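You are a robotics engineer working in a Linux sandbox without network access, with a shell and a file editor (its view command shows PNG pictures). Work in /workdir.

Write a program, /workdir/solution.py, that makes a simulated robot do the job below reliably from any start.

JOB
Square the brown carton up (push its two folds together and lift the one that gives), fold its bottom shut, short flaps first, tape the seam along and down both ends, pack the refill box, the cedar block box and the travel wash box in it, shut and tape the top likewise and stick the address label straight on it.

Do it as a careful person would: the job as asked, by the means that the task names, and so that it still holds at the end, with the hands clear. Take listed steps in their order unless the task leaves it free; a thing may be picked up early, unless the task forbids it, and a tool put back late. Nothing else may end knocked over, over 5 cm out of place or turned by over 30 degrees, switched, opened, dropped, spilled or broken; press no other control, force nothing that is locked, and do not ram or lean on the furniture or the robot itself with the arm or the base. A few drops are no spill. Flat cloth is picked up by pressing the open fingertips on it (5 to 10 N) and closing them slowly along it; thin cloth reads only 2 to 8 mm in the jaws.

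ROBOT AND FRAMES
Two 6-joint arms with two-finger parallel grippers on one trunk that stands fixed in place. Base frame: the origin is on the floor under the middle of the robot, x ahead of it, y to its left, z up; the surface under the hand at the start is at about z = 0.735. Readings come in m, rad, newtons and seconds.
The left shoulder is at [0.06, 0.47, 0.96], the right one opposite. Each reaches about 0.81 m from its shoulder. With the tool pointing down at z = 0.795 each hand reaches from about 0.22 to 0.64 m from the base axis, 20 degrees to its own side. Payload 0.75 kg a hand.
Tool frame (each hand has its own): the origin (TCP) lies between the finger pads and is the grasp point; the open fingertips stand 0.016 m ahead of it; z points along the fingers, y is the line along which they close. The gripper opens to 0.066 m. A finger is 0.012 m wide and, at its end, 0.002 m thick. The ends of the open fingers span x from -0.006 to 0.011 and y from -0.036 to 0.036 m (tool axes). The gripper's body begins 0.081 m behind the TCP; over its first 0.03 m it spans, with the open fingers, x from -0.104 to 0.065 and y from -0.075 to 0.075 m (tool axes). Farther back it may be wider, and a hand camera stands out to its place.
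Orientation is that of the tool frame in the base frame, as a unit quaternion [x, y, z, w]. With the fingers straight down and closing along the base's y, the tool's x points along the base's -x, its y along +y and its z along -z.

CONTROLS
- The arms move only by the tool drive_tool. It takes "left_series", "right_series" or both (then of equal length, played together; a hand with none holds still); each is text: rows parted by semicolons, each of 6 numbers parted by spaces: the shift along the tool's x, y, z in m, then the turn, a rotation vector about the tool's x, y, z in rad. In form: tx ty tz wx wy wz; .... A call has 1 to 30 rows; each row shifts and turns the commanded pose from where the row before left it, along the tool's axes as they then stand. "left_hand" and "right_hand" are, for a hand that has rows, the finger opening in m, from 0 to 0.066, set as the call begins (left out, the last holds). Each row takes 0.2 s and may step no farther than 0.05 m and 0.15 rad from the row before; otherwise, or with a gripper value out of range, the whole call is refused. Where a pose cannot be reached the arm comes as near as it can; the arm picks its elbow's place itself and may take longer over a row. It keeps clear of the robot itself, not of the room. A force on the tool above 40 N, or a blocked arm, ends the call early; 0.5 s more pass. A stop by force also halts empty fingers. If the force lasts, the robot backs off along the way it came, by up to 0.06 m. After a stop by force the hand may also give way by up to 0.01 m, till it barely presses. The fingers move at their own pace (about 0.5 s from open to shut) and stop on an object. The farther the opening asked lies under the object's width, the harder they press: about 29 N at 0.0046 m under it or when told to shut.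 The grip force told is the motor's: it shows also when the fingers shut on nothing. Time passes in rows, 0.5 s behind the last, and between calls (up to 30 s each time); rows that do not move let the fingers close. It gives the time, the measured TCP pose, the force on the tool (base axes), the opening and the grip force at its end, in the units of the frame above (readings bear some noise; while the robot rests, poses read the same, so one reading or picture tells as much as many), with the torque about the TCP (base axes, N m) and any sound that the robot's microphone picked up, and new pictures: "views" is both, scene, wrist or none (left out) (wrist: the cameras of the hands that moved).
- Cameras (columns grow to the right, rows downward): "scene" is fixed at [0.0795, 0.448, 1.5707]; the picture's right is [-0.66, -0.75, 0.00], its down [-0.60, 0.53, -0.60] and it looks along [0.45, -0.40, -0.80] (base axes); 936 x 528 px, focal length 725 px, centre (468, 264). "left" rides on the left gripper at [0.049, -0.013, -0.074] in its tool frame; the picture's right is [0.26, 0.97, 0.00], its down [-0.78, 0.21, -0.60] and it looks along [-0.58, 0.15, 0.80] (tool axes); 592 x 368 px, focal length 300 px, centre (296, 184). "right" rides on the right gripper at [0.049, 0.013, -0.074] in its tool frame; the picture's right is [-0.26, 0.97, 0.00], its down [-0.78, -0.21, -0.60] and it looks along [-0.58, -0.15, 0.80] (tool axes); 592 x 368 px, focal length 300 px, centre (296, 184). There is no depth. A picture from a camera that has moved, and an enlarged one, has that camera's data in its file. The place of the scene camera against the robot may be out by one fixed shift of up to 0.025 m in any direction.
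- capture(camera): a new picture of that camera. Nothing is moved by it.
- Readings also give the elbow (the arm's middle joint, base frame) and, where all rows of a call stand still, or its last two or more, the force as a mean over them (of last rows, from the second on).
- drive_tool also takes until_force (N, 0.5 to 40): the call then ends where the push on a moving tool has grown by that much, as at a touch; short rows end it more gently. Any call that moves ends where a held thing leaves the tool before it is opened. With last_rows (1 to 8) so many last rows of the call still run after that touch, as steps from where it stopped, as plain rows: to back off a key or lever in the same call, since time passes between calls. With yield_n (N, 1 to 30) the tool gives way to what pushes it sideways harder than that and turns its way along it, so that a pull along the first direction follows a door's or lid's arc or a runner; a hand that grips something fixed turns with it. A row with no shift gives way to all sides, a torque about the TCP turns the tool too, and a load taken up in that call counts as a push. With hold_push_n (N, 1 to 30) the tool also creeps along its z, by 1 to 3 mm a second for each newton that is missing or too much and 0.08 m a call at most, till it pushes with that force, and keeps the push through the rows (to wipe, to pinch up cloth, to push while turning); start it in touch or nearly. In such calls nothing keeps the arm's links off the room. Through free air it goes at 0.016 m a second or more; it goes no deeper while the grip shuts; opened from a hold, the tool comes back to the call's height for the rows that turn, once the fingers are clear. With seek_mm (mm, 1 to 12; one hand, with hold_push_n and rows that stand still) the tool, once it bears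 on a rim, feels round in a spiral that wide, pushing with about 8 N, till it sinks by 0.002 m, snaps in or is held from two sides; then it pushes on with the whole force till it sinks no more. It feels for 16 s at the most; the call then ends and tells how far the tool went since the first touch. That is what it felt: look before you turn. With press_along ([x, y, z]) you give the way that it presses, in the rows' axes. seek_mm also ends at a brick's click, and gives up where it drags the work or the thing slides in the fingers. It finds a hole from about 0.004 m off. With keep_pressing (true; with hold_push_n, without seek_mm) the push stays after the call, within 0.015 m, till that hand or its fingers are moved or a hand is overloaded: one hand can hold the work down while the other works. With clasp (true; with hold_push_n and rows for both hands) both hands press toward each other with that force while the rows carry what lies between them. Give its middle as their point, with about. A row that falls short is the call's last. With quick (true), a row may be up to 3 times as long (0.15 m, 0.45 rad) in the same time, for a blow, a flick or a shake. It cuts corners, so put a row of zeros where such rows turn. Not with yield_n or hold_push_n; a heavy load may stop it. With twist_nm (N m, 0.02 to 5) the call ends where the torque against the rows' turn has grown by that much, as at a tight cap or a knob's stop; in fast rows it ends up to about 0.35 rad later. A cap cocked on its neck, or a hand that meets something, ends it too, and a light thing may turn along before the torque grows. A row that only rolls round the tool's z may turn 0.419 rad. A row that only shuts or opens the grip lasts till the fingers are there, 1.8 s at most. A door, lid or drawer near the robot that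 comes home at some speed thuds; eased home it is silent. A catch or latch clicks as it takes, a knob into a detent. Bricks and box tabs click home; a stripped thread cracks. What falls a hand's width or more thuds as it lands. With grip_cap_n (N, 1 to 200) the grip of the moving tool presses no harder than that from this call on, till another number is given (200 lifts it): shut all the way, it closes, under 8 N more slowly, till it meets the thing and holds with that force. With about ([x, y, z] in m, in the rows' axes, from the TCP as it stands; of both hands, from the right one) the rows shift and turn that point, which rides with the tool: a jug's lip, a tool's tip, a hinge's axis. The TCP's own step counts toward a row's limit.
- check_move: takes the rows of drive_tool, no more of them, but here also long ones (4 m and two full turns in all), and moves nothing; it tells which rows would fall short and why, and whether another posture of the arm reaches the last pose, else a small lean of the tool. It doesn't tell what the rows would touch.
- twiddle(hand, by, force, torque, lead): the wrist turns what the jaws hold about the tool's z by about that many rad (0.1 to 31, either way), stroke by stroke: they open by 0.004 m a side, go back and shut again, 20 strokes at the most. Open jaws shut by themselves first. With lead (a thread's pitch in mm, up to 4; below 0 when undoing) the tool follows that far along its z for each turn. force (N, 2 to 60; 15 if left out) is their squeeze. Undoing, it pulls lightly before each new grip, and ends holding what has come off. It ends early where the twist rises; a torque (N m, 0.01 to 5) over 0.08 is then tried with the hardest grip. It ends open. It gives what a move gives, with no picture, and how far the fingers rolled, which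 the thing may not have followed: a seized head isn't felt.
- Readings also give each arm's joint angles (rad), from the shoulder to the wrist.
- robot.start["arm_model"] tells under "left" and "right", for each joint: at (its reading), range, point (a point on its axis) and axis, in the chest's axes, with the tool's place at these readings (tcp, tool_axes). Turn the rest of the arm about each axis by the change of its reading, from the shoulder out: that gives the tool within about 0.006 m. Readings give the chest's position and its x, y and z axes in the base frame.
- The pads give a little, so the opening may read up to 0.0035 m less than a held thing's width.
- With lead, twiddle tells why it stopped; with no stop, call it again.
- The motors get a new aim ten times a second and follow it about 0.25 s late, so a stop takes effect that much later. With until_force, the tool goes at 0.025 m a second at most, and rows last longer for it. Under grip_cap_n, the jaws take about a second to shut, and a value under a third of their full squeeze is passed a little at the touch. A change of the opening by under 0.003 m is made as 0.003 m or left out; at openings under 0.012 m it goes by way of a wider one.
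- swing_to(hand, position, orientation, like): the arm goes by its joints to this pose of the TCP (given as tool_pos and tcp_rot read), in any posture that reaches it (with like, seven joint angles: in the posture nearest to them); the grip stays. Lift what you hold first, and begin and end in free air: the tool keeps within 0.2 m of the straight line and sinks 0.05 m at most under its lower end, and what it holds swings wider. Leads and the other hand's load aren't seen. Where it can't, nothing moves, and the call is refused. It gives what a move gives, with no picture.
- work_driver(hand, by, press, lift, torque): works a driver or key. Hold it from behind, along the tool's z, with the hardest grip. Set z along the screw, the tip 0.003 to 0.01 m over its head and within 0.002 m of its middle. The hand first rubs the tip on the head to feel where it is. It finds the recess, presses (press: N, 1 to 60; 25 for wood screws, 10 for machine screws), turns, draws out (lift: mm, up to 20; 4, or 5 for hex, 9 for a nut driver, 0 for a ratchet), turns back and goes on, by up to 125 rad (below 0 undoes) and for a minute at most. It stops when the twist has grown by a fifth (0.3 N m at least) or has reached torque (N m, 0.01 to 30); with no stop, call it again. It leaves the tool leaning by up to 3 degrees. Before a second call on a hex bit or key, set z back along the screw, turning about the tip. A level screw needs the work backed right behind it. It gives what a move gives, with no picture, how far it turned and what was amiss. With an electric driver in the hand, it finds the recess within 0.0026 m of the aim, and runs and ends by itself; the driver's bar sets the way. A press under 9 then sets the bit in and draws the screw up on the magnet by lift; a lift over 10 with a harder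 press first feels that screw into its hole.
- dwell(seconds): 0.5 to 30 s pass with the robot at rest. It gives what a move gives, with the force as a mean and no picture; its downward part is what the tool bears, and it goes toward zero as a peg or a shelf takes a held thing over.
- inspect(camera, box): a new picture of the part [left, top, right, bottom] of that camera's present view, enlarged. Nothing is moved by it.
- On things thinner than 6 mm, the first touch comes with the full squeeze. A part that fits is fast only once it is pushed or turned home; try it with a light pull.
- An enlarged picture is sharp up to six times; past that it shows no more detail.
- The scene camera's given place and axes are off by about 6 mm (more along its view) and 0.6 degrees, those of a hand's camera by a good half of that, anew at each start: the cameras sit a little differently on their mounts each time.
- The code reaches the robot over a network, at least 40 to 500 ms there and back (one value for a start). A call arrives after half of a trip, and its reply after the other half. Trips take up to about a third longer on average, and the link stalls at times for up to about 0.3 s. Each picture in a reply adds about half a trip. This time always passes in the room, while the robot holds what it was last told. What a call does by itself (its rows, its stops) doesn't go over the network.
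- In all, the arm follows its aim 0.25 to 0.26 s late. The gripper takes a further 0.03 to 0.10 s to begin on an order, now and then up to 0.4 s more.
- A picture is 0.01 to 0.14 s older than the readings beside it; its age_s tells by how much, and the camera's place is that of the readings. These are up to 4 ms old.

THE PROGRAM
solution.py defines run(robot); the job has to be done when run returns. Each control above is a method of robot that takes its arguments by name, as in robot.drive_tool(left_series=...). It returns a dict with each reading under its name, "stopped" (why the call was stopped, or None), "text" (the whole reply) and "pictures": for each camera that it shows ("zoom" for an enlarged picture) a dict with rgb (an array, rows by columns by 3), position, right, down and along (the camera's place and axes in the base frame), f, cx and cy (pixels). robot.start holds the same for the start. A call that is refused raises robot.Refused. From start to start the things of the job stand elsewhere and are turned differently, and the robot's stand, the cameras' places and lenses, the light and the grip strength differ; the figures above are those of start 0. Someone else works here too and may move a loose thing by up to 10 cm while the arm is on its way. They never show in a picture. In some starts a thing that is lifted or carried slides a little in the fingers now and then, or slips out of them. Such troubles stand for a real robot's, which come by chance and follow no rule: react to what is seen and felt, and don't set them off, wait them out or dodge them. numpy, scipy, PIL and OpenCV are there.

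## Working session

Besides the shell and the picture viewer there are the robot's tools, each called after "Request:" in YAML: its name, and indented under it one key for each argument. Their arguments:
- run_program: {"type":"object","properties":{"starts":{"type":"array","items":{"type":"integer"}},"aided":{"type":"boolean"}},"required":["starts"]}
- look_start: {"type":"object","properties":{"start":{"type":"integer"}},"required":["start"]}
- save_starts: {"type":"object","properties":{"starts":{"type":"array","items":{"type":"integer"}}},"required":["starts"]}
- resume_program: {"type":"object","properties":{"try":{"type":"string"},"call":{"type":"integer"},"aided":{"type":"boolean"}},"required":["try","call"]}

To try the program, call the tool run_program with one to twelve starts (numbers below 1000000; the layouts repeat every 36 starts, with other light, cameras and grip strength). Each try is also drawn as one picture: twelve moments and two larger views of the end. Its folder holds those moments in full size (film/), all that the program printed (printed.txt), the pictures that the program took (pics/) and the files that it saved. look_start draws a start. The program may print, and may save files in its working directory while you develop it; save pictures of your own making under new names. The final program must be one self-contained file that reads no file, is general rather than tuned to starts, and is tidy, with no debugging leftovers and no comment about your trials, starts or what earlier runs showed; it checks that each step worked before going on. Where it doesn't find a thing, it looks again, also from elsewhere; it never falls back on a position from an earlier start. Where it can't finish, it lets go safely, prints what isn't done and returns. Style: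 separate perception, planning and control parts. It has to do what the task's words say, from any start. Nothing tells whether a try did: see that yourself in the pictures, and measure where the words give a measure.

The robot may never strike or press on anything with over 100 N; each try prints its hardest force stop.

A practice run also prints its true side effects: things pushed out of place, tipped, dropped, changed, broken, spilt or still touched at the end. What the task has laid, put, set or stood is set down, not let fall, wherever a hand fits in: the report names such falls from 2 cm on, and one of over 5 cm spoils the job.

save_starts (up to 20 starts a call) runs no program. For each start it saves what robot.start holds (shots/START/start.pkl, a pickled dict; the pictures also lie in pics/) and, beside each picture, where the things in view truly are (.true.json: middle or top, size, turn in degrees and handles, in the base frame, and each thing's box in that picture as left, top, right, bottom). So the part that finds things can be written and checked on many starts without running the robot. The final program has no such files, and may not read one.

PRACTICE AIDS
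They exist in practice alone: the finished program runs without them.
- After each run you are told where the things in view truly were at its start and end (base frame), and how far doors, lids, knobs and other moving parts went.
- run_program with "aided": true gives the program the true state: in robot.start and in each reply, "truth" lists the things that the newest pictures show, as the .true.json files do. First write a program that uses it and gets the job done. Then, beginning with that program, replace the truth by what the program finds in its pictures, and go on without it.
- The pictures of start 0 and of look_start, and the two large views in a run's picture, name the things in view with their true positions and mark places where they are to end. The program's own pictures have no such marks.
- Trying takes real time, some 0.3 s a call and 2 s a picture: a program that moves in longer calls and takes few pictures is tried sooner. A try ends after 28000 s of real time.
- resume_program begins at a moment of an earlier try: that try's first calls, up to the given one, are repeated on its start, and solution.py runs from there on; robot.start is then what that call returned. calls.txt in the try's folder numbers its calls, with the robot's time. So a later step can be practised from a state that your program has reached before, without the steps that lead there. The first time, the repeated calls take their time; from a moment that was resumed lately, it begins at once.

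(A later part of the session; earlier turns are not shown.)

```bash
cd /workdir && cat src/c_vision.py
```

```text
# ----------------------------------------------------------------------------
# Perception: pictures, and one estimate of the things and of the robot's own errors
# ----------------------------------------------------------------------------
def ramp(value, low, high):
    return np.clip((value - low) / (high - low), 0, 1)


def log_colours(rgb):
    """Warmth (red over blue), greenness and brightness of each pixel."""
    red, green, blue = np.log(cv2.split(rgb + 4))
    return np.dstack([red - blue, green - (red + blue) / 2, (red + green + blue) / 3])


def colour_map(colours, name):
    """How much each pixel looks like the named colour, given its colours against the table's."""
    warm, green, bright = cv2.split(colours)
    if name == "white":
        return ramp(bright, 0.15, 0.3) * ramp(-np.abs(warm), -0.48, -0.38)
    if name == "dark":
        return ramp(-bright, 0.45, 0.75)
    if name == "card":
        return ramp(warm, 0.28, 0.42) * ramp(green, -0.18, -0.1) * ramp(-green, -0.35, -0.28)
    if name == "green":
        return ramp(green, 0.1, 0.18) * ramp(2 * green - warm, 0.05, 0.2) * ramp(bright, -1.6, -1.3)
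    if name == "blue":
        return ramp(-warm, 0.2, 0.35) * np.maximum(ramp(bright, -0.8, -0.5), ramp(-warm, 0.55, 0.7))
    red = ramp(-green, 0.1, 0.2) * ramp(warm, 0.25, 0.45) * ramp(bright, -1.9, -1.6)
    return red if name == "red" else np.maximum(red, ramp(warm, 0.85, 1.05))


def sample(image, points):
    return cv2.remap(image, points.astype(np.float32), None, cv2.INTER_LINEAR,
                     borderMode=cv2.BORDER_REPLICATE)


def paint(canvas, outlines):
    for corners in outlines:
        hull = cv2.convexHull(np.clip(corners * 8, -2e5, 2e5).astype(np.int32))
        cv2.fillConvexPoly(canvas, hull, 1, shift=3)
    return canvas


class View:
    """One picture: its camera, its colours, and what the robot hides in it."""

    NEAR = 0.02

    def __init__(self, picture, camera, joints):
        self.camera = camera
        self.rgb = cv2.GaussianBlur(picture["rgb"].astype(np.float32), (0, 0), 0.7)
        self.size = self.rgb.shape[:2]
        self.focal, self.centre = picture["f"], vec(picture["cx"], picture["cy"]) - 0.5
        self.given = Pose(vec(*picture["position"]), frame(vec(*picture["along"]), vec(*picture["right"])))
        self.joints = joints.get(camera)
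        if self.joints is not None:
            tool = tool_pose(camera, self.joints)
            self.mount = Pose(tool.R.T @ (self.given.p - tool.p), tool.R.T @ self.given.R)
        self.colours = log_colours(self.rgb)
        self.robot = np.zeros(self.size, np.uint8)

    def pose(self, errors):
        """The camera's true pose for the given errors of its mount and of its arm."""
        if self.joints is None:
            return Pose(self.given.p + errors[:3], turn(errors[3:6]) @ self.given.R)
        tool = tool_pose(self.camera, self.joints + errors[6:12] + errors[12:])
        return Pose(tool.p + tool.R @ (self.mount.p + errors[:3]),
                    tool.R @ turn(errors[3:6]) @ self.mount.R)

    def project(self, pose, points):
        """Pixels and depths of points."""
        local = (points - pose.p) @ pose.R
        depth = np.maximum(local[..., 2:], self.NEAR)
        return self.centre + self.focal * local[..., :2] / depth, depth[..., 0]

    def table_colour(self, pose):
        """Median colour of the bare table top, or None if too little of it shows."""
        grid = np.mgrid[0.26:0.7:0.008, -0.5:0.6:0.008].reshape(2, -1).T
        pixels, depth = self.project(pose, np.c_[grid, np.full(len(grid), TABLE)])
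        shown = (pixels > 0).all(1) & (pixels < self.size[::-1]).all(1) & (depth > self.NEAR)
        if shown.sum() < 100:
            return None
        colours = sample(self.colours, pixels[None, shown])[0]
        grey = (np.abs(colours[:, 0] - 0.06) < 0.25) & (np.abs(colours[:, 1] - 0.02) < 0.12)
        colours = colours[grey & (colours[:, 2] > np.log(70))]
        return np.median(colours, 0) if len(colours) > 100 else None

    def cover_balls(self, pose, centres, radii):
        pixels, depth = self.project(pose, centres)
        for pixel, distance, radius in zip(pixels, depth, radii):
            if distance > radius + self.NEAR:
                size = self.focal * (radius + 0.012) / distance
                cv2.circle(self.robot, tuple(int(v) for v in pixel), int(size), 1, -1)

    def cover_solid(self, pose, corners):
        """Marks what a convex solid hides; the part of it behind the camera is cut off."""
        depth = (corners - pose.p) @ pose.R[:, 2] - self.NEAR
        cuts = [a + (b - a) * da / (da - db) for a, da in zip(corners, depth) if da > 0
                for b, db in zip(corners, depth) if db <= 0]
        if depth.max() > 0:
            paint(self.robot, [self.project(pose, np.vstack([corners[depth > 0], *cuts]))[0]])


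class Fit:
    """Fits a thing's outline to a picture. The unknowns are in standard deviations of the estimate."""

    def __init__(self, view, thing, mean, root, camera_size, in_front):
        self.view, self.thing, self.mean, self.root, self.split = view, thing, mean, root, camera_size
        self.cuts = np.cumsum([len(part) for part in thing.parts(mean[camera_size:])])[:-1]
        self.millimetre = view.focal * 0.001 / np.median(self.corners(np.zeros(len(mean)))[1])
        self.like = colour_map(view.colours, thing.colour)
        if thing.name in BOX_SIZES:
            size = 2 * int(12 * self.millimetre) + 3
            beside = cv2.dilate(cv2.blur(self.like, (3, 3)), np.ones((size, size), np.uint8))
            self.like = np.maximum(self.like, beside * colour_map(view.colours, "white"))
        dark = (view.colours[..., 2] < -1.0) & (thing.colour not in ("white", "dark"))
        self.hidden = (((view.robot > 0) | dark) & (self.like < 0.5) | in_front).astype(np.float32)

    def corners(self, unknowns):
        state = self.mean + self.root @ unknowns
        points = np.vstack(self.thing.parts(state[self.split:]))
        return self.view.project(self.view.pose(state[:self.split]), points)

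    def slopes(self, unknowns):
        """How the corners' pixels move with each unknown."""
        here = self.corners(unknowns)[0]
        return np.stack([self.corners(unknowns + 1e-3 * step)[0] - here
                         for step in np.eye(len(unknowns))], -1) / 1e-3

    def search(self, random):
        """Rough fit: the pose whose silhouette best covers the thing's colour and nothing else."""
        unknowns = np.zeros(len(self.mean))
        slopes = self.slopes(unknowns)
        _, spread, modes = np.linalg.svd(slopes.reshape(-1, len(unknowns)), full_matrices=False)
        spread = spread / np.sqrt(len(slopes))
        modes, spread = modes[spread > 0.7], spread[spread > 0.7]
        if not len(spread):
            return unknowns
        extent = np.ptp(self.corners(unknowns)[0], axis=0).max()
        scale = min(1, max(70 / extent, 0.12))
        like, hidden = (cv2.resize(image, None, fx=scale, fy=scale, interpolation=cv2.INTER_AREA)
                        for image in (self.like, self.hidden))
        inside, around = (2 * like - 1) * (1 - hidden), ramp(like, 0.3, 1) * (1 - hidden)

        def cover(weights):
            pixels = (self.corners(weights @ modes)[0] + 0.5) * scale - 0.5
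            return paint(np.zeros(like.shape, np.uint8), np.split(pixels, self.cuts))

        area = max(cover(0 * spread).sum(), 0.1 * (extent * scale) ** 2)

        def score(weights):
            mask = cover(weights)
            ring = cv2.dilate(mask, np.ones((9, 9), np.uint8)) - mask
            fit = np.vdot(inside, mask) - np.vdot(around, ring)
            return 60 * fit / area - 0.5 * weights @ weights

        count = int(np.clip(np.prod(np.maximum(8 * spread[:3] / extent, 1)) * 60, 80, 1500))
        tried = [0 * spread] + list(random.standard_normal((count, len(spread))))
        ranked = [(score(weights), weights) for weights in tried]
        for step in np.geomspace(min(spread[0], extent / 3), 0.7 / scale, 12):
            ranked = sorted(ranked, key=lambda entry: -entry[0])[:12]
            for index in random.integers(12, size=60) * random.integers(1, 3, size=60) // 2:
                weights = ranked[index][1] + random.standard_normal(len(spread)) * np.minimum(
                    0.6, step / spread) * (random.random(len(spread)) < 0.6)
                ranked.append((score(weights), weights))
        return max(ranked, key=lambda entry: entry[0])[1] @ modes

    def outline(self, pixels, depth):
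        """Points on the silhouette: the two corners each lies between, its place and its normal."""
        parts = np.split(np.arange(len(pixels)), self.cuts)
        filled = paint(np.zeros(self.view.size, np.uint8), [pixels[part] for part in parts])
        found = []
        for part in parts:
            hull = part[cv2.convexHull(pixels[part].astype(np.float32), returnPoints=False)[:, 0]]
            for first, second in zip(hull, np.roll(hull, -1)):
                edge = pixels[second] - pixels[first]
                length = np.hypot(*edge)
                if length > 1 and min(depth[first], depth[second]) > View.NEAR:
                    count = int(min(length / 4, 400)) + 1
                    found += [(first, second, (i + 0.5) / count, edge[1] / length, -edge[0] / length,
                               length / count) for i in range(count)]
        found = np.reshape(found, (-1, 6))
        first, second = found[:, :2].T.astype(int)
        share, normal, length = found[:, 2:3], found[:, 3:5], found[:, 5]
        points = pixels[first] * (1 - share) + pixels[second] * share
        keep = (points > 5).all(1) & (points < np.array(self.view.size[::-1]) - 6).all(1)
        if keep.any():
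            keep &= sample(filled.astype(np.float32), (points + 1.8 * normal)[None])[0] < 0.3
        return first[keep], second[keep], share[keep], points[keep], normal[keep], length[keep]

    def edges(self, points, normals, span):
        """Distance along each normal to the thing's edge, whether one is there, and whether it would show."""
        steps = np.arange(-span - 4, span + 5)
        line = points[:, None] + steps[:, None] * normals[:, None]
        rgb, like, hidden = (sample(image, line) for image in (self.view.rgb, self.like, self.hidden))

        def at(values, shift):
            return values[:, 4 + shift:len(steps) - 4 + shift]

        slope = np.linalg.norm(at(rgb, 1) - at(rgb, -1), axis=-1)
        contrast = (at(like, -2) + at(like, -3) - at(like, 2) - at(like, 3)) / 2
        covered = np.maximum(at(hidden, 3), at(hidden, 4))
        merit = np.sqrt(slope) * ramp(contrast, 0.15, 0.5) * (1 - covered)
        best = np.argmax((merit * np.exp(-(steps[4:-4] / span) ** 2))[:, 1:-1], 1) + 1
        rows = np.arange(len(points))
        before, peak, after = (slope[rows, best + shift] for shift in (-1, 0, 1))
        fine = np.clip((after - before) / 2 / np.maximum(2 * peak - before - after, 1e-3), -1, 1)
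        return best - span + fine, merit[rows, best] > 1.5, covered[:, span] < 0.5

    def refine(self, unknowns):
        """Fine fit to the edges. Gives the unknowns, their precision, and the share of the outline found."""
        noise = np.hypot(0.4, 0.7 * self.millimetre)
        precision = np.eye(len(unknowns))
        for span in np.geomspace(4 + 10 * self.millimetre, 3 + 2 * self.millimetre, 6).astype(int):
            first, second, share, points, normal, length = self.outline(*self.corners(unknowns))
            if len(points) < 10:
                return unknowns, precision, 0
            offset, found, shown = self.edges(points, normal, span)
            slopes = self.slopes(unknowns)
            rows = np.einsum("nc,ncu->nu", normal, slopes[first] * (1 - share[..., None])
                             + slopes[second] * share[..., None])
            step = np.zeros(len(unknowns))
            for tolerance in np.geomspace(span / 2, 1.5 * noise, 5):
                trust = found / (1 + ((offset - rows @ step) / tolerance) ** 2) ** 2
                weight = trust * length / (10 + 25 * self.millimetre) / noise ** 2
                precision = np.eye(len(unknowns)) + rows.T @ (rows * weight[:, None])
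                step = np.linalg.solve(precision, rows.T @ (weight * offset) - unknowns)
            unknowns = unknowns + step
        matched = length @ (found & (np.abs(offset - rows @ step) < 2.5 * noise))
        return unknowns, precision, matched / max(length @ (shown | found), 80 * self.millimetre, 30)


class Estimate:
    """One Gaussian belief over named groups of unknowns."""

    def __init__(self):
        self.mean, self.cov, self.index = np.zeros(0), np.zeros((0, 0)), {}

    def __getitem__(self, name):
        return self.mean[self.index[name]]

    def spread(self, name):
        return np.sqrt(self.cov.diagonal()[self.index[name]])

    def set(self, name, mean, spread):
        """Replaces what is known of a group."""
        if name not in self.index:
            self.index[name] = len(self.mean) + np.arange(len(spread))
            self.mean, self.cov = np.pad(self.mean, (0, len(spread))), np.pad(self.cov, (0, len(spread)))
        ids = self.index[name]
        self.mean[ids] = mean
        self.cov[ids, :] = self.cov[:, ids] = 0
        self.loosen(name, spread)

    def loosen(self, name, spread):
        ids = self.index[name]
        self.cov[ids, ids] += np.square(spread)

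    def part(self, names):
        """Indices, mean and a square root of the covariance of some groups."""
        ids = np.concatenate([self.index[name] for name in names])
        return ids, self.mean[ids], np.linalg.cholesky(self.cov[np.ix_(ids, ids)] + 1e-12 * np.eye(len(ids)))

    def learn(self, ids, root, unknowns, precision):
        gain = np.linalg.solve(root, self.cov[ids]).T
        self.mean = self.mean + gain @ unknowns
        self.cov = self.cov - gain @ (np.eye(len(ids)) - np.linalg.inv(precision)) @ gain.T


# Where each thing is looked for: ranges of x and y, and the yaw with its spread.
REGIONS = {"flat carton": ((0.1, 0.7), (-0.4, 0.35), -np.pi / 2, 0.4),
           "leaflet": ((0.6, 0.95), (-0.3, 0.3), -np.pi / 2, 0.15),
           "gun": ((0.2, 0.7), (-0.7, -0.15), -1.2, 0.4),
           "label": ((0.35, 0.8), (-0.6, -0.12), 0, 0.45),
           **{name: ((0.2, 0.8), (-0.2, 0.6), 0, 1.0) for name in BOX_SIZES}}
# How far a joint may stand from its reading: all the time, and besides that from posture to posture.
JOINT_OFFSET = vec(0.02, 0.012, 0.014, 0.05, 0.03, 0.04)
PLAY = vec(0.0015, 0.0015, 0.002, 0.004, 0.004, 0.004)


class World:
    """Where the things are, and how the cameras and the arms differ from what the robot tells."""

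    def __init__(self):
        self.random = np.random.default_rng(1)
        self.estimate = Estimate()
        self.table = {}
        self.estimate.set("scene", 0, np.r_[[0.014] * 3, [0.01] * 3])
        for hand in HANDS:
            self.estimate.set(hand, 0, np.r_[[0.0035] * 3, [0.005] * 3, JOINT_OFFSET])
            self.estimate.set(hand + " play", 0, PLAY)
        self.carton = Carton()
        things = [flat_carton(), leaflet(), tape_gun(), label_on_feeder(), *map(small_box, BOX_SIZES)]
        self.things = {thing.name: thing for thing in things + [self.carton, Fingers()]}
        self.known, self.sought = set(), set(REGIONS)
        for thing in things:
            self.estimate.set(thing.name, 0, np.ones(3))

    def camera_groups(self, camera):
        return [camera] if camera == "scene" else [camera, camera + " play"]

    def camera_pose(self, view):
        return view.pose(self.estimate.part(self.camera_groups(view.camera))[1])

    def true_joints(self, hand, motors):
        return motors + self.estimate[hand][6:]

    def place(self, name):
        return self.things[name].pose(self.estimate[name])

    def parts(self, name):
        return self.things[name].parts(self.estimate[name])

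    def corners(self, name):
        return self.things[name].corners(self.estimate[name])

    def view(self, picture, camera, joints, openings):
        """Prepares a picture that was taken with the arms at the given readings."""
        view = View(picture, camera, joints)
        if camera in HANDS:
            self.estimate.set(camera + " play", 0, PLAY)
            for wedge in finger_wedges(openings[camera], 0.0015):
                view.cover_solid(Pose(view.mount.p + self.estimate[camera][:3], view.mount.R), wedge)
        pose = self.camera_pose(view)
        for hand in HANDS:
            if hand != camera:
                view.cover_balls(pose, *arm_balls(hand, joints[hand], openings[hand]))
        view.cover_solid(pose, block(vec(0.5, 1.4, 0.05), vec(-0.08, 0, 0.795)))
        table = view.table_colour(pose)
        if table is not None:
            self.table[camera] = table
        view.colours = view.colours - self.table.get(camera, vec(0.06, 0.02, np.log(130))).astype(np.float32)
        return view

    def in_front(self, view, name):
        """Pixels where another thing stands before this one."""
        pose = self.camera_pose(view)
        mask = np.zeros(view.size, np.uint8)
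        if name not in ("carton", "fingers") and "carton" in self.known and self.carton.stance != "lying":
            paint(mask, [view.project(pose, part)[0] for part in self.parts("carton")])
        return mask > 0

    def find_fingers(self, view, opening):
        """Learns from the open fingers in a hand's picture how the camera sits on the hand."""
        view = copy.copy(view)
        view.given, view.joints, view.robot = view.mount, None, np.zeros_like(view.robot)
        self.estimate.set("fingers", opening, [0.0002])
        found = self.find(view, "fingers")
        self.known.discard("fingers")
        return found

    def shown(self, view, name):
        """The share of a thing that should show; one that fills half of the picture counts as whole."""
        pose = self.camera_pose(view)
        outlines = [pixels for pixels, depth in (view.project(pose, part) for part in self.parts(name))
                    if depth.max() > View.NEAR]
        if not outlines:
            return 0
        areas = [cv2.contourArea(cv2.convexHull(pixels.astype(np.float32))) for pixels in [np.vstack(outlines)] + outlines]
        free = paint(np.zeros(view.size, np.uint8), outlines) & (view.robot == 0) & ~self.in_front(view, name)
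        return free.sum() / max(min(areas[0], sum(areas[1:]), 0.5 * free.size), 1)

    def see(self, view, name):
        """Finds a thing where it is expected, or else anywhere in the picture."""
        if name in self.known:
            shown = self.shown(view, name)
            if shown > 0.25 and self.find(view, name):
                return True
            if shown < 0.5:
                return False
        return self.discover(view, name)

    def discover(self, view, name):
        """Looks for a thing wherever it may lie, starting from the patches of its colour."""
        thing, pose, state = self.things[name], self.camera_pose(view), self.estimate[name].copy()
        x_range, y_range, yaw, yaw_spread = REGIONS.get(name) or (
            state[0] + vec(-0.25, 0.25), state[1] + vec(-0.25, 0.25), state[2], 0.3)
        taken = np.zeros(view.size, np.uint8)
        for other in self.known - {name}:
            paint(taken, [view.project(pose, part)[0] for part in self.parts(other)])
        mask = (colour_map(view.colours, thing.colour) > 0.5) & (cv2.dilate(taken, np.ones((7, 7))) == 0)
        rows, columns = np.nonzero(cv2.morphologyEx(mask.astype(np.uint8), cv2.MORPH_OPEN, np.ones((2, 2))))
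        rays = np.c_[(np.c_[columns, rows] - view.centre) / view.focal, np.ones(len(rows))] @ pose.R.T
        rays = rays[rays[:, 2] < -0.1]
        corners = np.vstack(thing.shape(state))
        middle, size = corners.mean(0), np.ptp(corners, axis=0).max()
        points = pose.p + rays * ((TABLE + middle[2] - pose.p[2]) / rays[:, 2:])
        points = points[(points[:, 0] > x_range[0]) & (points[:, 0] < x_range[1])
                        & (points[:, 1] > y_range[0]) & (points[:, 1] < y_range[1])]
        saved = self.estimate.mean.copy(), self.estimate.cov.copy(), set(self.known), set(self.sought)
        for _ in range(3):
            if len(points) < 30:
                break
            some = points[::len(points) // 400 + 1]
            seed = some[np.argmax((np.linalg.norm(some - some[:, None], axis=-1) < 0.45 * size).sum(1))]
            near = np.linalg.norm(points - seed, axis=1) < 0.6 * size
            state[:3] = np.r_[(points[near].mean(0) - spin(2, yaw) @ middle)[:2], yaw]
            self.estimate.set(name, state, np.r_[[0.01 + 0.15 * size] * 2, yaw_spread, self.estimate.spread(name)[3:]])
            if self.find(view, name) and self.shown(view, name) > 0.5:
                return True
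            self.estimate.mean, self.estimate.cov, self.known, self.sought = copy.deepcopy(saved)
            points = points[~near]
        return False

    def find(self, view, name):
        """Fits a thing to a picture and learns from it; tells whether it was found."""
        groups = self.camera_groups(view.camera)
        ids, mean, root = self.estimate.part(groups + [name])
        fit = Fit(view, self.things[name], mean, root, len(ids) - len(self.estimate[name]),
                  self.in_front(view, name))
        unknowns, precision, share = fit.refine(fit.search(self.random))
        dev_fit(self, name, fit, unknowns, share)
        if share < 0.55 or unknowns @ unknowns > 30:
            return False
        self.estimate.learn(ids, root, unknowns, precision)
        self.known.add(name)
        self.sought.discard(name)
        return True
```

```bash
cd /workdir && cat src/a_base.py src/b_shapes.py
```

```text
"""Erects, tapes, packs, shuts and labels a carton with a two-armed robot.

Parts: geometry and kinematics, perception, planning, control, and the job's steps.
Lengths are in m and forces in N. Angles are in rad in the kinematics and the
estimator, and in degrees where a hand pose is described.
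"""
import copy
import itertools
import re
from collections import namedtuple

import cv2
import numpy as np
from scipy.spatial.transform import Rotation

# ----------------------------------------------------------------------------
# Geometry and kinematics
# ----------------------------------------------------------------------------
X, Y, Z = np.eye(3)
NO_FORCE = np.zeros(3)
TABLE = 0.735
HANDS = ("left", "right")
OTHER = {"left": "right", "right": "left"}
MIRROR = {"left": -1, "right": 1}
SHOULDER = {"left": np.array([0.06, 0.47, 0.96]), "right": np.array([0.06, -0.47, 0.96])}
UPPER_ARM, UPPER_ARM_BEND, FOREARM, HAND_LENGTH = 0.3059, 0.1958, 0.3, 0.1997
JOINT_LOW = np.array([-3.054, -1.815, 0.035, -3.054, -1.8326, -3.054])
JOINT_HIGH = np.array([3.054, 1.2217, 3.1067, 3.054, 2.199, 3.054])
FINGERTIP = 0.016
WIDE_OPEN = 0.066
COMPASS = np.array([[np.cos(a), np.sin(a), 0] for a in np.radians(np.arange(0, 360, 2))]).T

Pose = namedtuple("Pose", "p R")


class Failed(Exception):
    """A step did not work."""


def vec(*values):
    return np.array(values, float)


def unit(v):
    return v / np.linalg.norm(v)


def flat(v):
    return v * vec(1, 1, 0)


def heading(yaw):
    return vec(np.cos(yaw), np.sin(yaw), 0)


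def bearing(v):
    return np.arctan2(v[1], v[0])


def wrap(angle, period=2 * np.pi):
    return (angle + period / 2) % period - period / 2


def swing(start, toward, degrees):
    """The unit vector `start`, turned toward the perpendicular one."""
    return start * np.cos(np.radians(degrees)) + toward * np.sin(np.radians(degrees))


def spin(axis, angle):
    """Rotation about the axis 0, 1 or 2, for one angle or an array of them."""
    i, j = (axis + 1) % 3, (axis + 2) % 3
    out = np.zeros(np.shape(angle) + (3, 3))
    out[..., axis, axis] = 1
    out[..., i, i] = out[..., j, j] = np.cos(angle)
    out[..., j, i] = np.sin(angle)
    out[..., i, j] = -out[..., j, i]
    return out


def turn(rotation_vector):
    return cv2.Rodrigues(np.asarray(rotation_vector, float))[0]


def turn_between(first, second):
    """Rotation vector from one orientation to another, in the first one's axes."""
    return Rotation.from_matrix(first.T @ second).as_rotvec()


def frame(z, x):
    """Orientation with the given z axis and its x axis nearest to the given one."""
    z = unit(z)
    x = unit(x - z * (x @ z))
    return np.column_stack([x, np.cross(z, x), z])


def tips_at(point, orientation):
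    """Tool pose that has the middle between the fingertips at the point."""
    return Pose(point - FINGERTIP * orientation[:, 2], orientation)


def shifted(pose, shift):
    return Pose(pose.p + shift, pose.R)


def footprint_gap(first, second):
    """Distance between two convex sets of points as seen from above; below zero if they overlap."""
    return ((second @ COMPASS).min(0) - (first @ COMPASS).max(0)).max()


def chain(hand, q):
    """Elbow, wrist and tool pose for one set of joint angles or an array of them."""
    q = np.moveaxis(q, -1, 0)
    side = MIRROR[hand]
    waist = spin(2, side * q[0])
    elbow = SHOULDER[hand] + UPPER_ARM * (waist @ spin(1, q[1] + UPPER_ARM_BEND))[..., 2]
    forearm = waist @ spin(1, q[1] + q[2])
    wrist = elbow + FOREARM * forearm[..., 2]
    tool = forearm @ spin(2, side * q[3]) @ spin(1, q[4]) @ spin(2, side * q[5])
    return elbow, wrist, Pose(wrist + HAND_LENGTH * tool[..., 2], tool)


def tool_pose(hand, q):
    return chain(hand, q)[2]


def reach(hand, pose):
    """Distance from the shoulder to the wrist at this tool pose."""
    return np.linalg.norm(pose.p - HAND_LENGTH * pose.R[:, 2] - SHOULDER[hand])


def postures(hand, pose):
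    """Joint angles for a pose with the wrist bent either way, stretched out if it is too far."""
    side = MIRROR[hand]
    to_wrist = pose.p - HAND_LENGTH * pose.R[:, 2] - SHOULDER[hand]
    cosine = (to_wrist @ to_wrist - UPPER_ARM ** 2 - FOREARM ** 2) / (2 * UPPER_ARM * FOREARM)
    bend = np.arccos(np.clip(cosine, -1, 0.9995))
    lean = (np.arctan2(np.hypot(*to_wrist[:2]), to_wrist[2])
            - np.arctan2(FOREARM * np.sin(bend), UPPER_ARM + FOREARM * np.cos(bend)))
    waist = bearing(to_wrist)
    m = (spin(2, waist) @ spin(1, lean + bend)).T @ pose.R
    pitch = np.arccos(np.clip(m[2, 2], -1, 1))
    first, last = np.arctan2(m[1, 2], m[0, 2]), np.arctan2(m[2, 1], -m[2, 0])
    arm = [side * waist, lean - UPPER_ARM_BEND, bend + UPPER_ARM_BEND]
    return [vec(*arm, side * first, pitch, side * last),
            vec(*arm, side * wrap(first + np.pi), -pitch, side * wrap(last + np.pi))]


def nearest_posture(hand, pose, near):
    return min(postures(hand, pose), key=lambda q: np.abs(q - near).sum())


def joint_margin(q):
    return min((q - JOINT_LOW).min(), (JOINT_HIGH - q).min())


def jacobian(hand, q):
    """Shift of the TCP (upper rows) and turn of the tool (lower rows) for each joint."""
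    side = MIRROR[hand]
    elbow, wrist, tool = chain(hand, q)
    forearm = spin(2, side * q[0]) @ spin(1, q[1] + q[2])
    across = forearm[:, 1]
    axes = np.array([side * Z, across, across, side * forearm[:, 2],
                     (forearm @ spin(2, side * q[3]))[:, 1], side * tool.R[:, 2]])
    points = np.array([SHOULDER[hand], SHOULDER[hand], elbow, wrist, wrist, wrist])
    return np.vstack([np.cross(axes, tool.p - points).T, axes.T])


# ----------------------------------------------------------------------------
# Perception: the shapes of the robot and of the things
# ----------------------------------------------------------------------------
CUBE = np.array([[i, j, k] for i in (0, 1) for j in (0, 1) for k in (0, 1)], float)
HALF_LENGTH, HALF_WIDTH, FLAP, CARD, SLOT = 0.11, 0.075, 0.075, 0.003, 0.003
LONG_HINGE, SHORT_HINGE = 0.0655, 0.0615
BOX_SIZES = {"refill box": vec(0.105, 0.046, 0.040),
             "travel wash box": vec(0.090, 0.044, 0.035),
             "cedar block box": vec(0.080, 0.050, 0.030)}
BOX_COLOURS = {"refill box": "green", "travel wash box": "blue", "cedar block box": "red"}
GUN_HEIGHT, LABEL_HEIGHT = 0.029, 0.075
LABEL_SIZE = vec(0.1146, 0.0772, 0)
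GUN_ROLLER = vec(0.1415, -0.051, 0)

# Balls (x, y, z, radius) in the tool frame that cover the gripper's body and its cameras.
HAND_BALLS = np.array([[0, 0, -0.19, 0.045], [0, 0, -0.14, 0.045], [0, 0, -0.1, 0.03],
                       [0, 0.036, -0.098, 0.024], [0, -0.036, -0.098, 0.024],
                       [0, 0.062, -0.098, 0.022], [0, -0.062, -0.098, 0.022],
                       [-0.05, 0, -0.13, 0.028], [-0.085, 0, -0.122, 0.032],
                       [0.049, 0, -0.088, 0.028]])
FINGER_BALLS = np.array([[0.002, 0.002, 0.008, 0.009], [0.002, 0.005, -0.012, 0.014],
                         [0, 0.011, -0.038, 0.02], [0, 0.018, -0.068, 0.024]])


def arm_balls(hand, q, opening, load=()):
    """Centres and radii of balls that cover an arm, for one posture or an array of them."""
    elbow, wrist, tool = chain(hand, q)
    finger = FINGER_BALLS + vec(0, opening / 2, 0, 0)
    local = np.vstack([HAND_BALLS, finger, finger * vec(1, -1, 1, 1), np.reshape(load, (-1, 4))])
    links = [SHOULDER[hand] + (elbow - SHOULDER[hand]) * t for t in (0, 0.25, 0.5, 0.75, 1)]
    links += [elbow + (wrist - elbow) * t for t in (0.17, 0.33, 0.5, 0.67, 0.83)]
    on_hand = tool.p[..., None, :] + local[:, :3] @ np.swapaxes(tool.R, -1, -2)
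    radii = np.r_[0.08, 0.06, 0.06, 0.06, 0.065, 0.055, 0.05, 0.04, 0.04, 0.04, local[:, 3]]
    return np.concatenate([np.stack(links, -2), on_hand], -2), radii


def finger_wedges(opening, margin=0.0):
    """Corners of the two fingers in the tool frame."""
    wedge = np.array([[-0.0013, -0.0005, 0.0154], [0.0084, -0.0005, 0.0154], [0.0084, 0.0015, 0.0154],
                      [-0.023, 0.0051, -0.0485], [0.0219, 0.0271, -0.0485]]) + opening / 2 * Y
    if margin:
        wedge = np.vstack([wedge, [0.035, 0.04 + opening / 2, -0.05], [0.03, opening / 2, -0.05]])
        wedge = (wedge[:, None] + block(np.full(3, 2 * margin))).reshape(-1, 3)
    return [wedge, wedge * vec(1, -1, 1)]


def block(size, centre=NO_FORCE):
    return (CUBE - 0.5) * size + centre


def drum(centre, radius, height, sides=28):
    rim = [radius * heading(a) for a in np.linspace(0, 2 * np.pi, sides, endpoint=False)]
    return centre + np.vstack([rim - height / 2 * Z, rim + height / 2 * Z])


def tube(shear, upper, lower):
    """The carton's walls and flaps about its middle; the flaps go front, far end, back, near end."""
    across = HALF_WIDTH * heading(shear)
    start = np.array([-HALF_LENGTH * X - across, HALF_LENGTH * X - across,
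                      HALF_LENGTH * X + across, -HALF_LENGTH * X + across])
    side = np.roll(start, -1, 0) - start
    along = side / np.linalg.norm(side, axis=1, keepdims=True)
    out = np.column_stack([along[:, 1], -along[:, 0], np.zeros(4)])
    hinge = np.outer([LONG_HINGE, SHORT_HINGE] * 2, Z)
    plates = [(start - hinge, side, 2 * hinge, CARD * out)]
    for way, angles in ((1, upper), (-1, lower)):
        cos, sin = np.cos(angles)[:, None], np.sin(angles)[:, None]
        plates.append((start + way * hinge + SLOT * along, side - 2 * SLOT * along,
                       FLAP * (way * cos * Z - sin * out), CARD * (cos * out + way * sin * Z)))
    plates = np.concatenate(plates, 1)
    return plates[0][:, None] + CUBE @ plates[1:].transpose(1, 0, 2)


def carton_middle(stance):
    """Height of the middle of the standing carton."""
    return LONG_HINGE + (FLAP if stance == "bottom up" else CARD)


class Thing:
    """Something that lies on the table at (x, y, yaw): convex parts of its colour, and other bulk."""

    def __init__(self, name, colour, parts, bulk=()):
        self.name, self.colour, self.local, self.bulk = name, colour, parts, bulk
        self.pieces = [*parts, *bulk]

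    def pose(self, state):
        return Pose(vec(state[0], state[1], TABLE), spin(2, state[2]))

    def shape(self, state):
        return self.local

    def parts(self, state):
        p, rotation = self.pose(state)
        return [p + part @ rotation.T for part in self.shape(state)]

    def corners(self, state):
        p, rotation = self.pose(state)
        return p + np.vstack([*self.shape(state), *self.bulk]) @ rotation.T


class Carton(Thing):
    """State: x, y, yaw, shear, and how far the four upper flaps are folded in."""

    def __init__(self):
        super().__init__("carton", "card", ())
        self.stance = "lying"

    def shape(self, state):
        shear = state[3]
        parts = tube(shear, state[4:], np.full(4, np.pi / 2 if self.stance == "upright" else 0))
        if self.stance == "lying":
            return (parts + HALF_WIDTH * heading(shear) + CARD * Y) @ np.array([X, Z, -Y])
        return parts + carton_middle(self.stance) * Z


class Fingers(Thing):
    """The open fingers in the tool frame. State: the opening."""

    def __init__(self):
        super().__init__("fingers", "dark", ())

    def parts(self, state):
        return finger_wedges(state[0])


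def flat_carton():
    """The faces that show from above, with x toward the right fold, about the lower long wall."""
    faces = ((0.0625, (-0.1107, 0.005), (0.04, 0.011)), (0.138, (-0.107, 0.005), (0.04, 0.011)),
             (0.0655, (0.04, 0.011), (0.261, 0.011)), (0.1413, (0.04, 0.011), (0.258, 0.011)),
             (0.1406, (-0.107, 0.003), (0.04, 0.003)))
    return Thing("flat carton", "card", [np.array([[x, y, z] for x, z in ends for y in (-half, half)])
                                         for half, *ends in faces])


def tape_gun():
    """Roll, handle and the strip of tape, with x toward the roller."""
    size, centre = vec(0.13, 0.021, 0.0327), vec(-0.0875, -0.0166, 0)
    handle = [block(size - 0.007 * (1 - axis), centre) for axis in (X, Y, Z)]
    strip = [[x, y, z] for x, y in ((0.085, 0.031), (0.128, -0.055)) for z in (-0.024, 0.024)]
    parts = [drum(vec(0.0368, 0.0099, 0), 0.0532, 0.049), np.vstack(handle), np.array(strip)]
    bulk = [block(vec(0.024, 0.024, 0.058), GUN_ROLLER), block(vec(0.13, 0.05, 0.058), vec(0.06, -0.02, 0))]
    return Thing("gun", "gun", *([part + GUN_HEIGHT * Z for part in group] for group in (parts, bulk)))


def leaflet():
    face = [[x, y, z] for x in (-0.211, 0.211) for y, z in ((-0.095, 0.001), (0.056, 0.262))]
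    return Thing("leaflet", "white", [np.array(face)])


def label_on_feeder():
    """With x away from the label's free edge."""
    feeder = block(vec(0.125, 0.12, LABEL_HEIGHT), vec(0.026, 0, LABEL_HEIGHT / 2))
    return Thing("label", "white", [block(LABEL_SIZE, LABEL_HEIGHT * Z)], [feeder])


def small_box(name):
    size = BOX_SIZES[name] - vec(0, 0.001, 0.002)
    return Thing(name, BOX_COLOURS[name], [block(size, size[2] / 2 * Z)])
```

```bash
cd /workdir && cat src/d_plan.py src/e_poses.py
```

```text
# ----------------------------------------------------------------------------
# Planning: free ways for the arms, and places to look from
# ----------------------------------------------------------------------------
Obstacle = namedtuple("Obstacle", "pose low high")
BASE_FRAME = Pose(np.zeros(3), np.eye(3))
FURNITURE = [Obstacle(BASE_FRAME, vec(-2, -2, 0), vec(2, 2, TABLE)),
             Obstacle(BASE_FRAME, vec(-2, -2, 0), vec(0.17, 2, 0.82)),
             Obstacle(BASE_FRAME, vec(-2, -2, 0), vec(2, -0.7, 3))]
SOUGHT_HEIGHT = (0.08, 0.27)
JOINT_COST = vec(1.5, 1.5, 1.2, 0.6, 0.8, 0.4)
HAND_CAMERA = {hand: Pose(vec(0.049, 0.013 * side, -0.074),
                          frame(vec(-0.58, -0.15 * side, 0.8), vec(-0.26 * side, 0.97, 0)))
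               for hand, side in MIRROR.items()}


def joint_line(start, end, step):
    count = int(np.abs((end - start) * JOINT_COST).max() / step) + 1
    return np.linspace(start, end, count + 1)


def around(pose, corners):
    local = (corners - pose.p) @ pose.R
    return Obstacle(pose, local.min(0), local.max(0))


def room(hand, centres, radii, obstacles):
    """Least distance of an arm's balls from the obstacles, and of its hand from its own base."""
    centres, radii = centres[..., 2:, :], radii[2:]
    base = np.linalg.norm(centres - SHOULDER[hand] + 0.06 * Z, axis=-1) - 0.1
    gaps = [np.where(np.arange(len(radii)) > 7, base, 1)]
    for pose, low, high in obstacles:
        local = (centres - pose.p) @ pose.R
        outside = np.maximum(low - local, local - high)
        gaps.append(np.linalg.norm(np.maximum(outside, 0), axis=-1) + np.minimum(outside.max(-1), 0))
    return (np.min(gaps, 0) - radii).min(-1)


class Planner:
    def __init__(self, world, arms):
        self.world, self.arms = world, arms
        self.random = np.random.default_rng(2)

    def obstacles(self, ignore):
        found = list(FURNITURE)
        for name in self.world.sought:
            x_range, y_range = REGIONS[name][:2]
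            found.append(Obstacle(BASE_FRAME, *np.c_[x_range, y_range, (0, TABLE + SOUGHT_HEIGHT[name == "leaflet"])]))
        for name in sorted(self.world.known.difference(ignore)):
            pose, corners = self.world.place(name), self.world.corners(name)
            if name == "leaflet":
                face = Pose((corners[0] + corners[2]) / 2, frame(corners[1] - corners[0], pose.R[:, 0]))
                found.append(Obstacle(face, vec(-0.21, 0, 0), vec(0.21, 0.3, 0.297)))
            elif name == "gun":
                found += [around(pose, pose.p + part @ pose.R.T) for part in self.world.things[name].pieces]
            else:
                found.append(around(pose, corners))
        return found

    def clearance(self, hand, joints, ignore=()):
        """Least distance of an arm, and of what it holds, from everything else, for each posture."""
        arm, other = self.arms[hand], self.arms[OTHER[hand]]
        centres, radii = arm_balls(hand, np.atleast_2d(joints), arm.opening, arm.held)
        others, sizes = arm_balls(other.hand, other.joints, other.opening, other.held)
        apart = (np.linalg.norm(centres[:, :, None] - others, axis=-1) - sizes).min(-1) - radii
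        return np.minimum(room(hand, centres, radii, self.obstacles(ignore)), apart.min(-1) - 0.01)

    def can_take(self, hand, pose, opening, obstacles, margin=0.003):
        """Whether an arm by itself can comfortably take a pose."""
        joints = postures(hand, pose)[0]
        return (reach(hand, pose) < 0.593 and joint_margin(joints) > 0.1 and joints[4] > 0.25
                and room(hand, *arm_balls(hand, joints, opening), obstacles) > margin)

    def route(self, hand, start, end, ignore=(), margin=0.035):
        """Postures between which the arm may move by its joints, the last one being `end`."""
        ends = np.array([start, end])
        tight = self.clearance(hand, ends, ignore) - 0.004

        def free(first, second):
            line = joint_line(first, second, 0.05)
            away = np.abs((line[:, None] - ends) * JOINT_COST).max(-1)
            needed = np.minimum((tight + 0.06 * away).min(1), margin)
            return bool((self.clearance(hand, line, ignore) > needed).all())

        def length(*stops):
            return np.linalg.norm(np.diff(stops, axis=0) * JOINT_COST, axis=1).sum()

        if free(start, end):
            return [end]
        for spread in (0.3, 0.5, 0.8):
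            share = np.clip(self.random.uniform(-0.3, 1.3, (600, 1)), 0, 1)
            vias = start + share * (end - start) + self.random.normal(0, spread, (600, 6)) * (
                self.random.uniform(0.3, 1, (600, 1)))
            vias = np.clip(vias, JOINT_LOW + 0.3, JOINT_HIGH - 0.3)
            if min(start[4], end[4]) > 0:
                vias[:, 4] = np.maximum(vias[:, 4], 0.25)
            vias = sorted(vias[self.clearance(hand, vias, ignore) > margin],
                          key=lambda via: length(start, via, end))[:150]
            firsts, lasts = [], []
            for via in vias:
                reached, leads = free(start, via), free(via, end)
                if reached and leads:
                    return [via, end]
                firsts += [via] * reached
                lasts += [via] * leads
            for first, last in sorted(((a, b) for a in firsts[:12] for b in lasts[:12]),
                                      key=lambda pair: length(start, *pair, end)):
                if free(first, last):
                    return [first, last, end]
        raise Failed(f"there is no free way for the {hand} arm")

    def viewpoint(self, hand, points, near, distance=0.3, loose=1.0):
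        """A free posture, as like `near` as may be, in which the hand's camera shows the points."""
        mount = HAND_CAMERA[hand]

        def cost(joints):
            tool = tool_pose(hand, joints)
            local = ((points - tool.p[:, None]) @ tool.R - mount.p) @ mount.R
            depth = np.maximum(local[..., 2], 0.02)
            across, down = local[..., 0] / depth, local[..., 1] / depth
            beyond = (np.maximum(np.abs(across) - 0.8, 0) + np.maximum(-down - 0.5, 0)
                      + np.maximum(down + 0.15 - 0.35 * ramp(-np.abs(across), -0.4, -0.2), 0))
            return (12 * np.minimum(beyond, 1.5).mean(1) + 3 * np.log(depth.mean(1) / distance) ** 2
                    + np.square((joints - near) * JOINT_COST).sum(1) / loose
                    + 300 * np.maximum(0.045 - self.clearance(hand, joints), 0)
                    + 20 * np.maximum(0.3 - joints[:, 4] * np.sign(near[4]), 0))

        best = near[None]
        for spread in np.geomspace(0.6, 0.04, 9):
            tried = best[self.random.integers(len(best), size=250)] + self.random.normal(0, spread, (250, 6))
            tried = np.clip(np.vstack([best, tried]), JOINT_LOW + vec(0.15, 0.15, 0.4, 0.15, 0.15, 0.15),
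                            JOINT_HIGH - 0.15)
            best = tried[np.argsort(cost(tried))[:15]]
        return best[0]


# ----------------------------------------------------------------------------
# Planning: hand poses for each piece of work
# ----------------------------------------------------------------------------
DOWN = frame(-Z, -X)
PARKED = {"left": Pose(vec(0.27, 0.6, 1.08), DOWN), "right": Pose(vec(0.26, -0.55, 1.1), DOWN)}
# Where the standing carton is worked on (x, y, yaw): both arms reach all of its seam there.
WORK_SPOT = {"bottom up": vec(0.345, -0.035, np.radians(-34.5)), "upright": vec(0.355, 0, np.radians(-33))}
LEFT_FOLD, RIGHT_FOLD = -0.11, 0.26
ROLLER_RADIUS = 0.012
# The gun in the tool frame, once it has sagged to its stop in the jaws.
GUN_IN_HAND = Pose(vec(0.047, -0.017, 0.034), frame(swing(-Z, X, 47), swing(X, Z, 47)))
ROLLER_IN_HAND = GUN_IN_HAND.p + GUN_IN_HAND.R @ GUN_ROLLER
GUN_BALLS = [np.r_[GUN_IN_HAND.p + GUN_IN_HAND.R @ vec(x, y, 0), radius] for x, y, radius in (
    (0.035, 0.01, 0.062), (0.1, -0.02, 0.042), (0.135, -0.045, 0.036), (-0.125, -0.017, 0.03))]
GUN_HANDLE = 0.023

# How a box is held: the tool's lean along it and across it, and how far the tips are behind its middle.
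Grasp = namedtuple("Grasp", "lean roll offset")
MOVING_GRASPS = sorted((Grasp(lean, roll, 0) for lean in range(-35, 56, 5) for roll in range(-20, 21, 5)),
                       key=lambda grasp: abs(grasp.lean - 15) + 2.5 * abs(grasp.roll))
# How a box goes in: its grasp, the rail's place along the carton, and the height of what it rests on.
Packing = namedtuple("Packing", "grasp rail floor")
PACKING = {"refill box": Packing(Grasp(-5, 0, -0.025), -0.022, 0.008),
           "travel wash box": Packing(Grasp(22, 0, 0.008), 0.012, 0.008),
           "cedar block box": Packing(Grasp(15, 0, 0), -0.028, 0.048)}


def chisel(inward, tilt, x_near, lean=0):
    """Points down and by `tilt` along `inward`, closes in that plane, and leans toward its x by `lean`."""
    side = np.cross(Z, inward)
    return frame(swing(-Z, inward, tilt), side * np.sign(side @ x_near)) @ spin(1, -np.radians(lean))


def slanted(forward, lean):
    """Points down and by `lean` along `forward`, and closes across that plane."""
    return frame(swing(-Z, forward, lean), -forward)


def backed_off(pose, distance):
    return shifted(pose, -distance * pose.R[:, 2])


def box_pose(state, grasp):
    """The tool's pose on a box that lies at (x, y, yaw)."""
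    forward, roll = heading(state[2]), np.radians(grasp.roll)
    tips = vec(state[0], state[1], TABLE + 0.014 + 0.012 * abs(np.sin(roll))) - grasp.offset * forward
    return tips_at(tips, slanted(forward, grasp.lean) @ spin(0, roll))


def gun_grasp(place):
    """The tool's pose on the handle of the lying gun."""
    forward = place.R[:, 0]
    pointing = swing(-Z, forward, 35)
    return Pose(place.p + place.R @ vec(-0.058, -0.017, GUN_HEIGHT) + 0.008 * pointing, frame(pointing, forward))


def label_grasp(place, depth, height):
    """The tool's pose with its tips `depth` past the free edge of the label."""
    forward, side = place.R[:, 0], place.R[:, 1]
    tips = place.p + (depth - LABEL_SIZE[0] / 2) * forward + (LABEL_HEIGHT + height) * Z
    return tips_at(tips, frame(swing(forward, -Z, 15), -side))


class Site:
    """The carton's axes on the table, and hand poses that are given in them."""

    def __init__(self, state, stance="lying"):
        self.state, self.stance = vec(*state[:3]), stance
        self.centre, self.along = vec(state[0], state[1], TABLE), heading(state[2])
        self.across = np.cross(Z, self.along)
        self.short_hinge = carton_middle(stance) + SHORT_HINGE
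        self.long_hinge = carton_middle(stance) + LONG_HINGE
        self.top = self.long_hinge + CARD

    def at(self, along, across, height):
        return self.centre + along * self.along + across * self.across + height * Z

    def local(self, point):
        return (point - self.centre) @ np.column_stack([self.along, self.across, Z])

    def area(self, along, across):
        return np.array([self.at(a, b, 0) for a in along for b in across])

    def solid(self):
        """The standing carton, with its long flaps half shut, as an obstacle."""
        half = vec(HALF_LENGTH + CARD, HALF_WIDTH + CARD, self.top + 0.05)
        return Obstacle(Pose(self.centre, spin(2, self.state[2])), -half, half)

    def toward(self, other, share):
        return Site(self.state + share * (other.state - self.state), self.stance)

    def drag_finger(self, hand, height):
        """The shut fingers on top of the flat carton, near the fold on their own side."""
        tips = self.at(LEFT_FOLD + 0.03 if hand == "left" else RIGHT_FOLD - 0.03, -0.045, height)
        return tips_at(tips, slanted(unit(flat(tips - SHOULDER[hand])), 8))

    def fold_finger(self, hand, along, height, tilt=25):
        """On a fold of the flat carton: the shut left fingers, or the outer one of the open right hand."""
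        inward = -MIRROR[hand] * self.along
        spread = WIDE_OPEN / 2 * swing(inward, Z, tilt) * (hand == "right")
        return tips_at(self.at(along, 0, height) + spread, chisel(inward, tilt, -X))

    def flap_pinch(self, hinge, pitch, lean=28):
        """On the middle of a long flap that points to the robot at a pitch of 0, and up at 90."""
        to_hinge = swing(self.across, -Z, pitch)
        return Pose(hinge - 0.053 * to_hinge, frame(swing(to_hinge, self.along, lean), -self.along))

    def short_flap_pad(self, hand, angle, radius, gap, tilt, opening):
        """The pad of the outer finger on the outside of a short flap that is folded by `angle`."""
        inward = -MIRROR[hand] * self.along
        pad = (self.at(MIRROR[hand] * (HALF_LENGTH + CARD / 2), 0, self.short_hinge)
               + radius * swing(Z, inward, angle) + gap * swing(-inward, Z, angle))
        return tips_at(pad + opening / 2 * swing(inward, Z, tilt), self.over_end(hand, tilt))

    def over_end(self, hand, tilt):
        return chisel(-MIRROR[hand] * self.along, tilt, -MIRROR[hand] * self.across, 13 * (hand == "right"))

    def astride_end(self, hand, inset, height):
        """The open fingers astride an end wall."""
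        tips = self.at(MIRROR[hand] * (HALF_LENGTH + CARD / 2 - inset), 0.012, self.short_hinge + height)
        return tips_at(tips, self.over_end(hand, 0))

    def end_pinch(self, side, angle):
        """On the near end of the front (-1) or back (1) long flap, which is folded by `angle`."""
        flap = swing(Z, -side * self.across, angle)
        tips = self.at(0.021 - HALF_LENGTH, side * (HALF_WIDTH + CARD / 2), self.long_hinge) + 0.05 * flap
        return tips_at(tips, frame(swing(-flap, self.along, 70), flap))

    def front_flap_press(self, angle):
        """The shut right fingers on the front long flap."""
        tips = (self.at(0.055, -HALF_WIDTH, self.long_hinge) + 0.048 * swing(Z, self.across, angle)
                + CARD * swing(-self.across, Z, angle))
        return tips_at(tips, chisel(self.across, np.interp(angle, [30, 85], [35, 15]), -self.along, -12))

    def astride_seam(self, along, across, height, lean=35):
        """The left hand from the near end, one finger on each long flap."""
        return tips_at(self.at(along, across, self.top + height), frame(swing(-Z, self.along, lean), self.along))

    def side_hold(self, along, across, height):
        """The left hand from behind the carton, out of the tape gun's way."""
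        return tips_at(self.at(along, across, self.top + height), frame(swing(-Z, -self.across, 45), Z))

    def roller(self, along, height, lean, roll=0):
        """The right hand with the gun's roller on the seam; the handle leans back by `lean`."""
        forward, back = swing(-Z, -self.along, lean), swing(self.along, -Z, lean)
        gun = turn(np.radians(roll) * back) @ frame(np.cross(forward, back), forward)
        orientation = gun @ GUN_IN_HAND.R.T
        return Pose(self.at(along, 0, self.top + height) - orientation @ ROLLER_IN_HAND, orientation)

    def clasp(self, hand, height, turned, gap=0.0):
        """Shut fingers on the middle of a long wall, rolled with the carton."""
        inward = MIRROR[hand] * self.across
        roll = np.radians(MIRROR[hand] * (turned + (88 if hand == "left" else -92)))
        return tips_at(self.at(0, 0, height) - (HALF_WIDTH + CARD + gap) * inward,
                       frame(swing(inward, -Z, 10), -Z) @ spin(2, roll))

    def inside(self, slew, lean, along, height):
        """The left hand along the open carton's diagonal, given by the middle of the gripper's rail."""
        orientation = slanted(swing(self.along, -self.across, slew), lean)
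        return Pose(self.at(along, 0, height) + 0.091 * orientation[:, 2], orientation)

    def label_hold(self, along, height):
        """The right hand with the label over the front flap."""
        return tips_at(self.at(along, -0.037, self.top + height), frame(swing(-self.along, -Z, 28), self.across))


class Layout:
    """Decides where the things have to lie for the work, and how to take them."""

    def __init__(self, world, planner):
        self.world, self.planner = world, planner

    def others(self, *names):
        return [self.world.corners(name) for name in sorted(self.world.known.difference(names))]

    def gun_place(self, home, stance):
        """The place nearest to its home where the gun can be taken beside the standing carton."""
        obstacles = self.planner.obstacles(["gun", "carton"]) + [Site(WORK_SPOT[stance], stance).solid()]
        gun, others = self.world.things["gun"], self.others("gun", "carton", "flat carton")
        shifts = itertools.product(np.arange(-0.06, 0.061, 0.01), np.arange(-0.1, 0.011, 0.01),
                                   np.radians(np.arange(-15, 16, 5)))
        for shift in sorted(shifts, key=lambda shift: np.linalg.norm(vec(1, 1, 0.15) * shift)):
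            state = home + shift
            corners, moved = gun.corners(state), np.linalg.norm(shift) > 1e-3
            if moved and (corners[:, 0].min() < 0.25 or corners[:, 1].min() < -0.67
                          or min(footprint_gap(corners, other) for other in others) < 0.02):
                continue
            if self.planner.can_take("right", gun_grasp(gun.pose(state)), 0.055, obstacles[1:], 0.015):
                return state
        return home

    def flat_place(self):
        """The nearest place for the flat carton at which both hands can work on its folds."""
        here, gun = self.world.estimate["flat carton"], self.world.corners("gun")
        places = [vec(*place) for place in itertools.product(
            np.arange(0.4, 0.461, 0.01), np.arange(0.03, 0.151, 0.01), np.radians(np.arange(-98, -83, 2)))]
        places.sort(key=lambda place: np.linalg.norm(vec(1, 1, 0.2) * (place - here)))
        obstacles = self.planner.obstacles(["flat carton", *BOX_SIZES])[len(FURNITURE):]
        for place in places:
            site = Site(place)
            finger = postures("right", site.fold_finger("right", RIGHT_FOLD + 0.016, 0))[0]
            if (footprint_gap(site.area((0, RIGHT_FOLD), (-0.14, 0.14)), gun) > 0.015
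                    and room("right", *arm_balls("right", finger, WIDE_OPEN), obstacles) > 0.004):
                return place
        return places[0]

    def work_areas(self):
        """The parts of the table that have to be free of boxes, each with its margin."""
        upright = Site(WORK_SPOT["upright"])
        areas = [(Site(spot).area((-0.113, 0.113), (-0.078, 0.078)), 0.04) for spot in WORK_SPOT.values()]
        areas.append((upright.area((-0.04, 0.04), (0, 0.2)), 0.02))
        if "flat carton" in self.world.known:
            place = self.flat_place()
            swept = np.vstack([self.world.corners("flat carton"), self.world.things["flat carton"].corners(place)])
            areas += [(swept, 0.012), (Site(place).area((LEFT_FOLD - 0.08, 0), (-0.035, 0.035)), 0.01)]
        return areas

    def in_the_way(self, name):
        corners = self.world.corners(name)
        return any(footprint_gap(corners, area) < margin for area, margin in self.work_areas())

    def box_holds(self, hand, state, grasps, obstacles):
        """The box's states, seen from either end, and the grasps in which a hand can take it."""
        for grasp in grasps:
            ends = [state + vec(0, 0, half) for half in (0, np.pi)]
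            for end in sorted(ends, key=lambda end: abs(postures(hand, box_pose(end, grasp))[0][5])):
                pose = box_pose(end, grasp)
                if all(self.planner.can_take(hand, shifted(pose, lift * Z), WIDE_OPEN, obstacles)
                       for lift in (0, 0.06)):
                    yield end, grasp

    def packing_obstacles(self, name):
        if "carton" in self.world.known:
            return self.planner.obstacles([name])
        return self.planner.obstacles([name, "flat carton"]) + [Site(WORK_SPOT["upright"], "upright").solid()]

    def packing_hold(self, name):
        return next(self.box_holds("left", self.world.estimate[name], [PACKING[name].grasp],
                                   self.packing_obstacles(name)), None)

    def moving_hold(self, name):
        """The hand, the box's state and the grasp for carrying it elsewhere."""
        obstacles = self.planner.obstacles([name])
        for hand in HANDS:
            for end, grasp in self.box_holds(hand, self.world.estimate[name], MOVING_GRASPS, obstacles):
                return hand, end, grasp
        raise Failed(f"no hand can take the {name}")

    def box_place(self, name, hand, state, grasp):
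        """A free place for a box: one to pack it from, or one to pass it on to the left hand."""
        obstacles, box = self.planner.obstacles([name]), self.world.things[name]
        if hand == "left":
            areas = self.work_areas() + [(corners, 0.04) for corners in self.others(name, "flat carton")]
            next_grasps, next_obstacles = [PACKING[name].grasp], self.packing_obstacles(name)
        else:
            areas = [(corners, 0.005) for corners in self.others(name)]
            next_grasps, next_obstacles = MOVING_GRASPS[::3], obstacles
        places = [vec(*place) for place in itertools.product(
            np.arange(0.3, 0.61, 0.02), np.arange(-0.1, 0.51, 0.02), np.radians(np.arange(-120, 121, 15)))]
        for place in sorted(places, key=lambda place: np.linalg.norm(place[:2] - state[:2])
                            + 0.05 * abs(wrap(place[2] - state[2]))):
            corners, with_spare = box.corners(place), place + 0.02 * unit(flat(place - SHOULDER["left"]))
            if (corners[:, 0].min() > 0.26
                    and all(footprint_gap(corners, area) > margin + 0.015 for area, margin in areas)
                    and all(self.planner.can_take(hand, shifted(box_pose(place, grasp), lift * Z), WIDE_OPEN, obstacles)
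                            for lift in (0, 0.06))
                    and any(self.box_holds("left", with_spare, next_grasps, next_obstacles))):
                return place
        raise Failed(f"there is no free place for the {name}")
```

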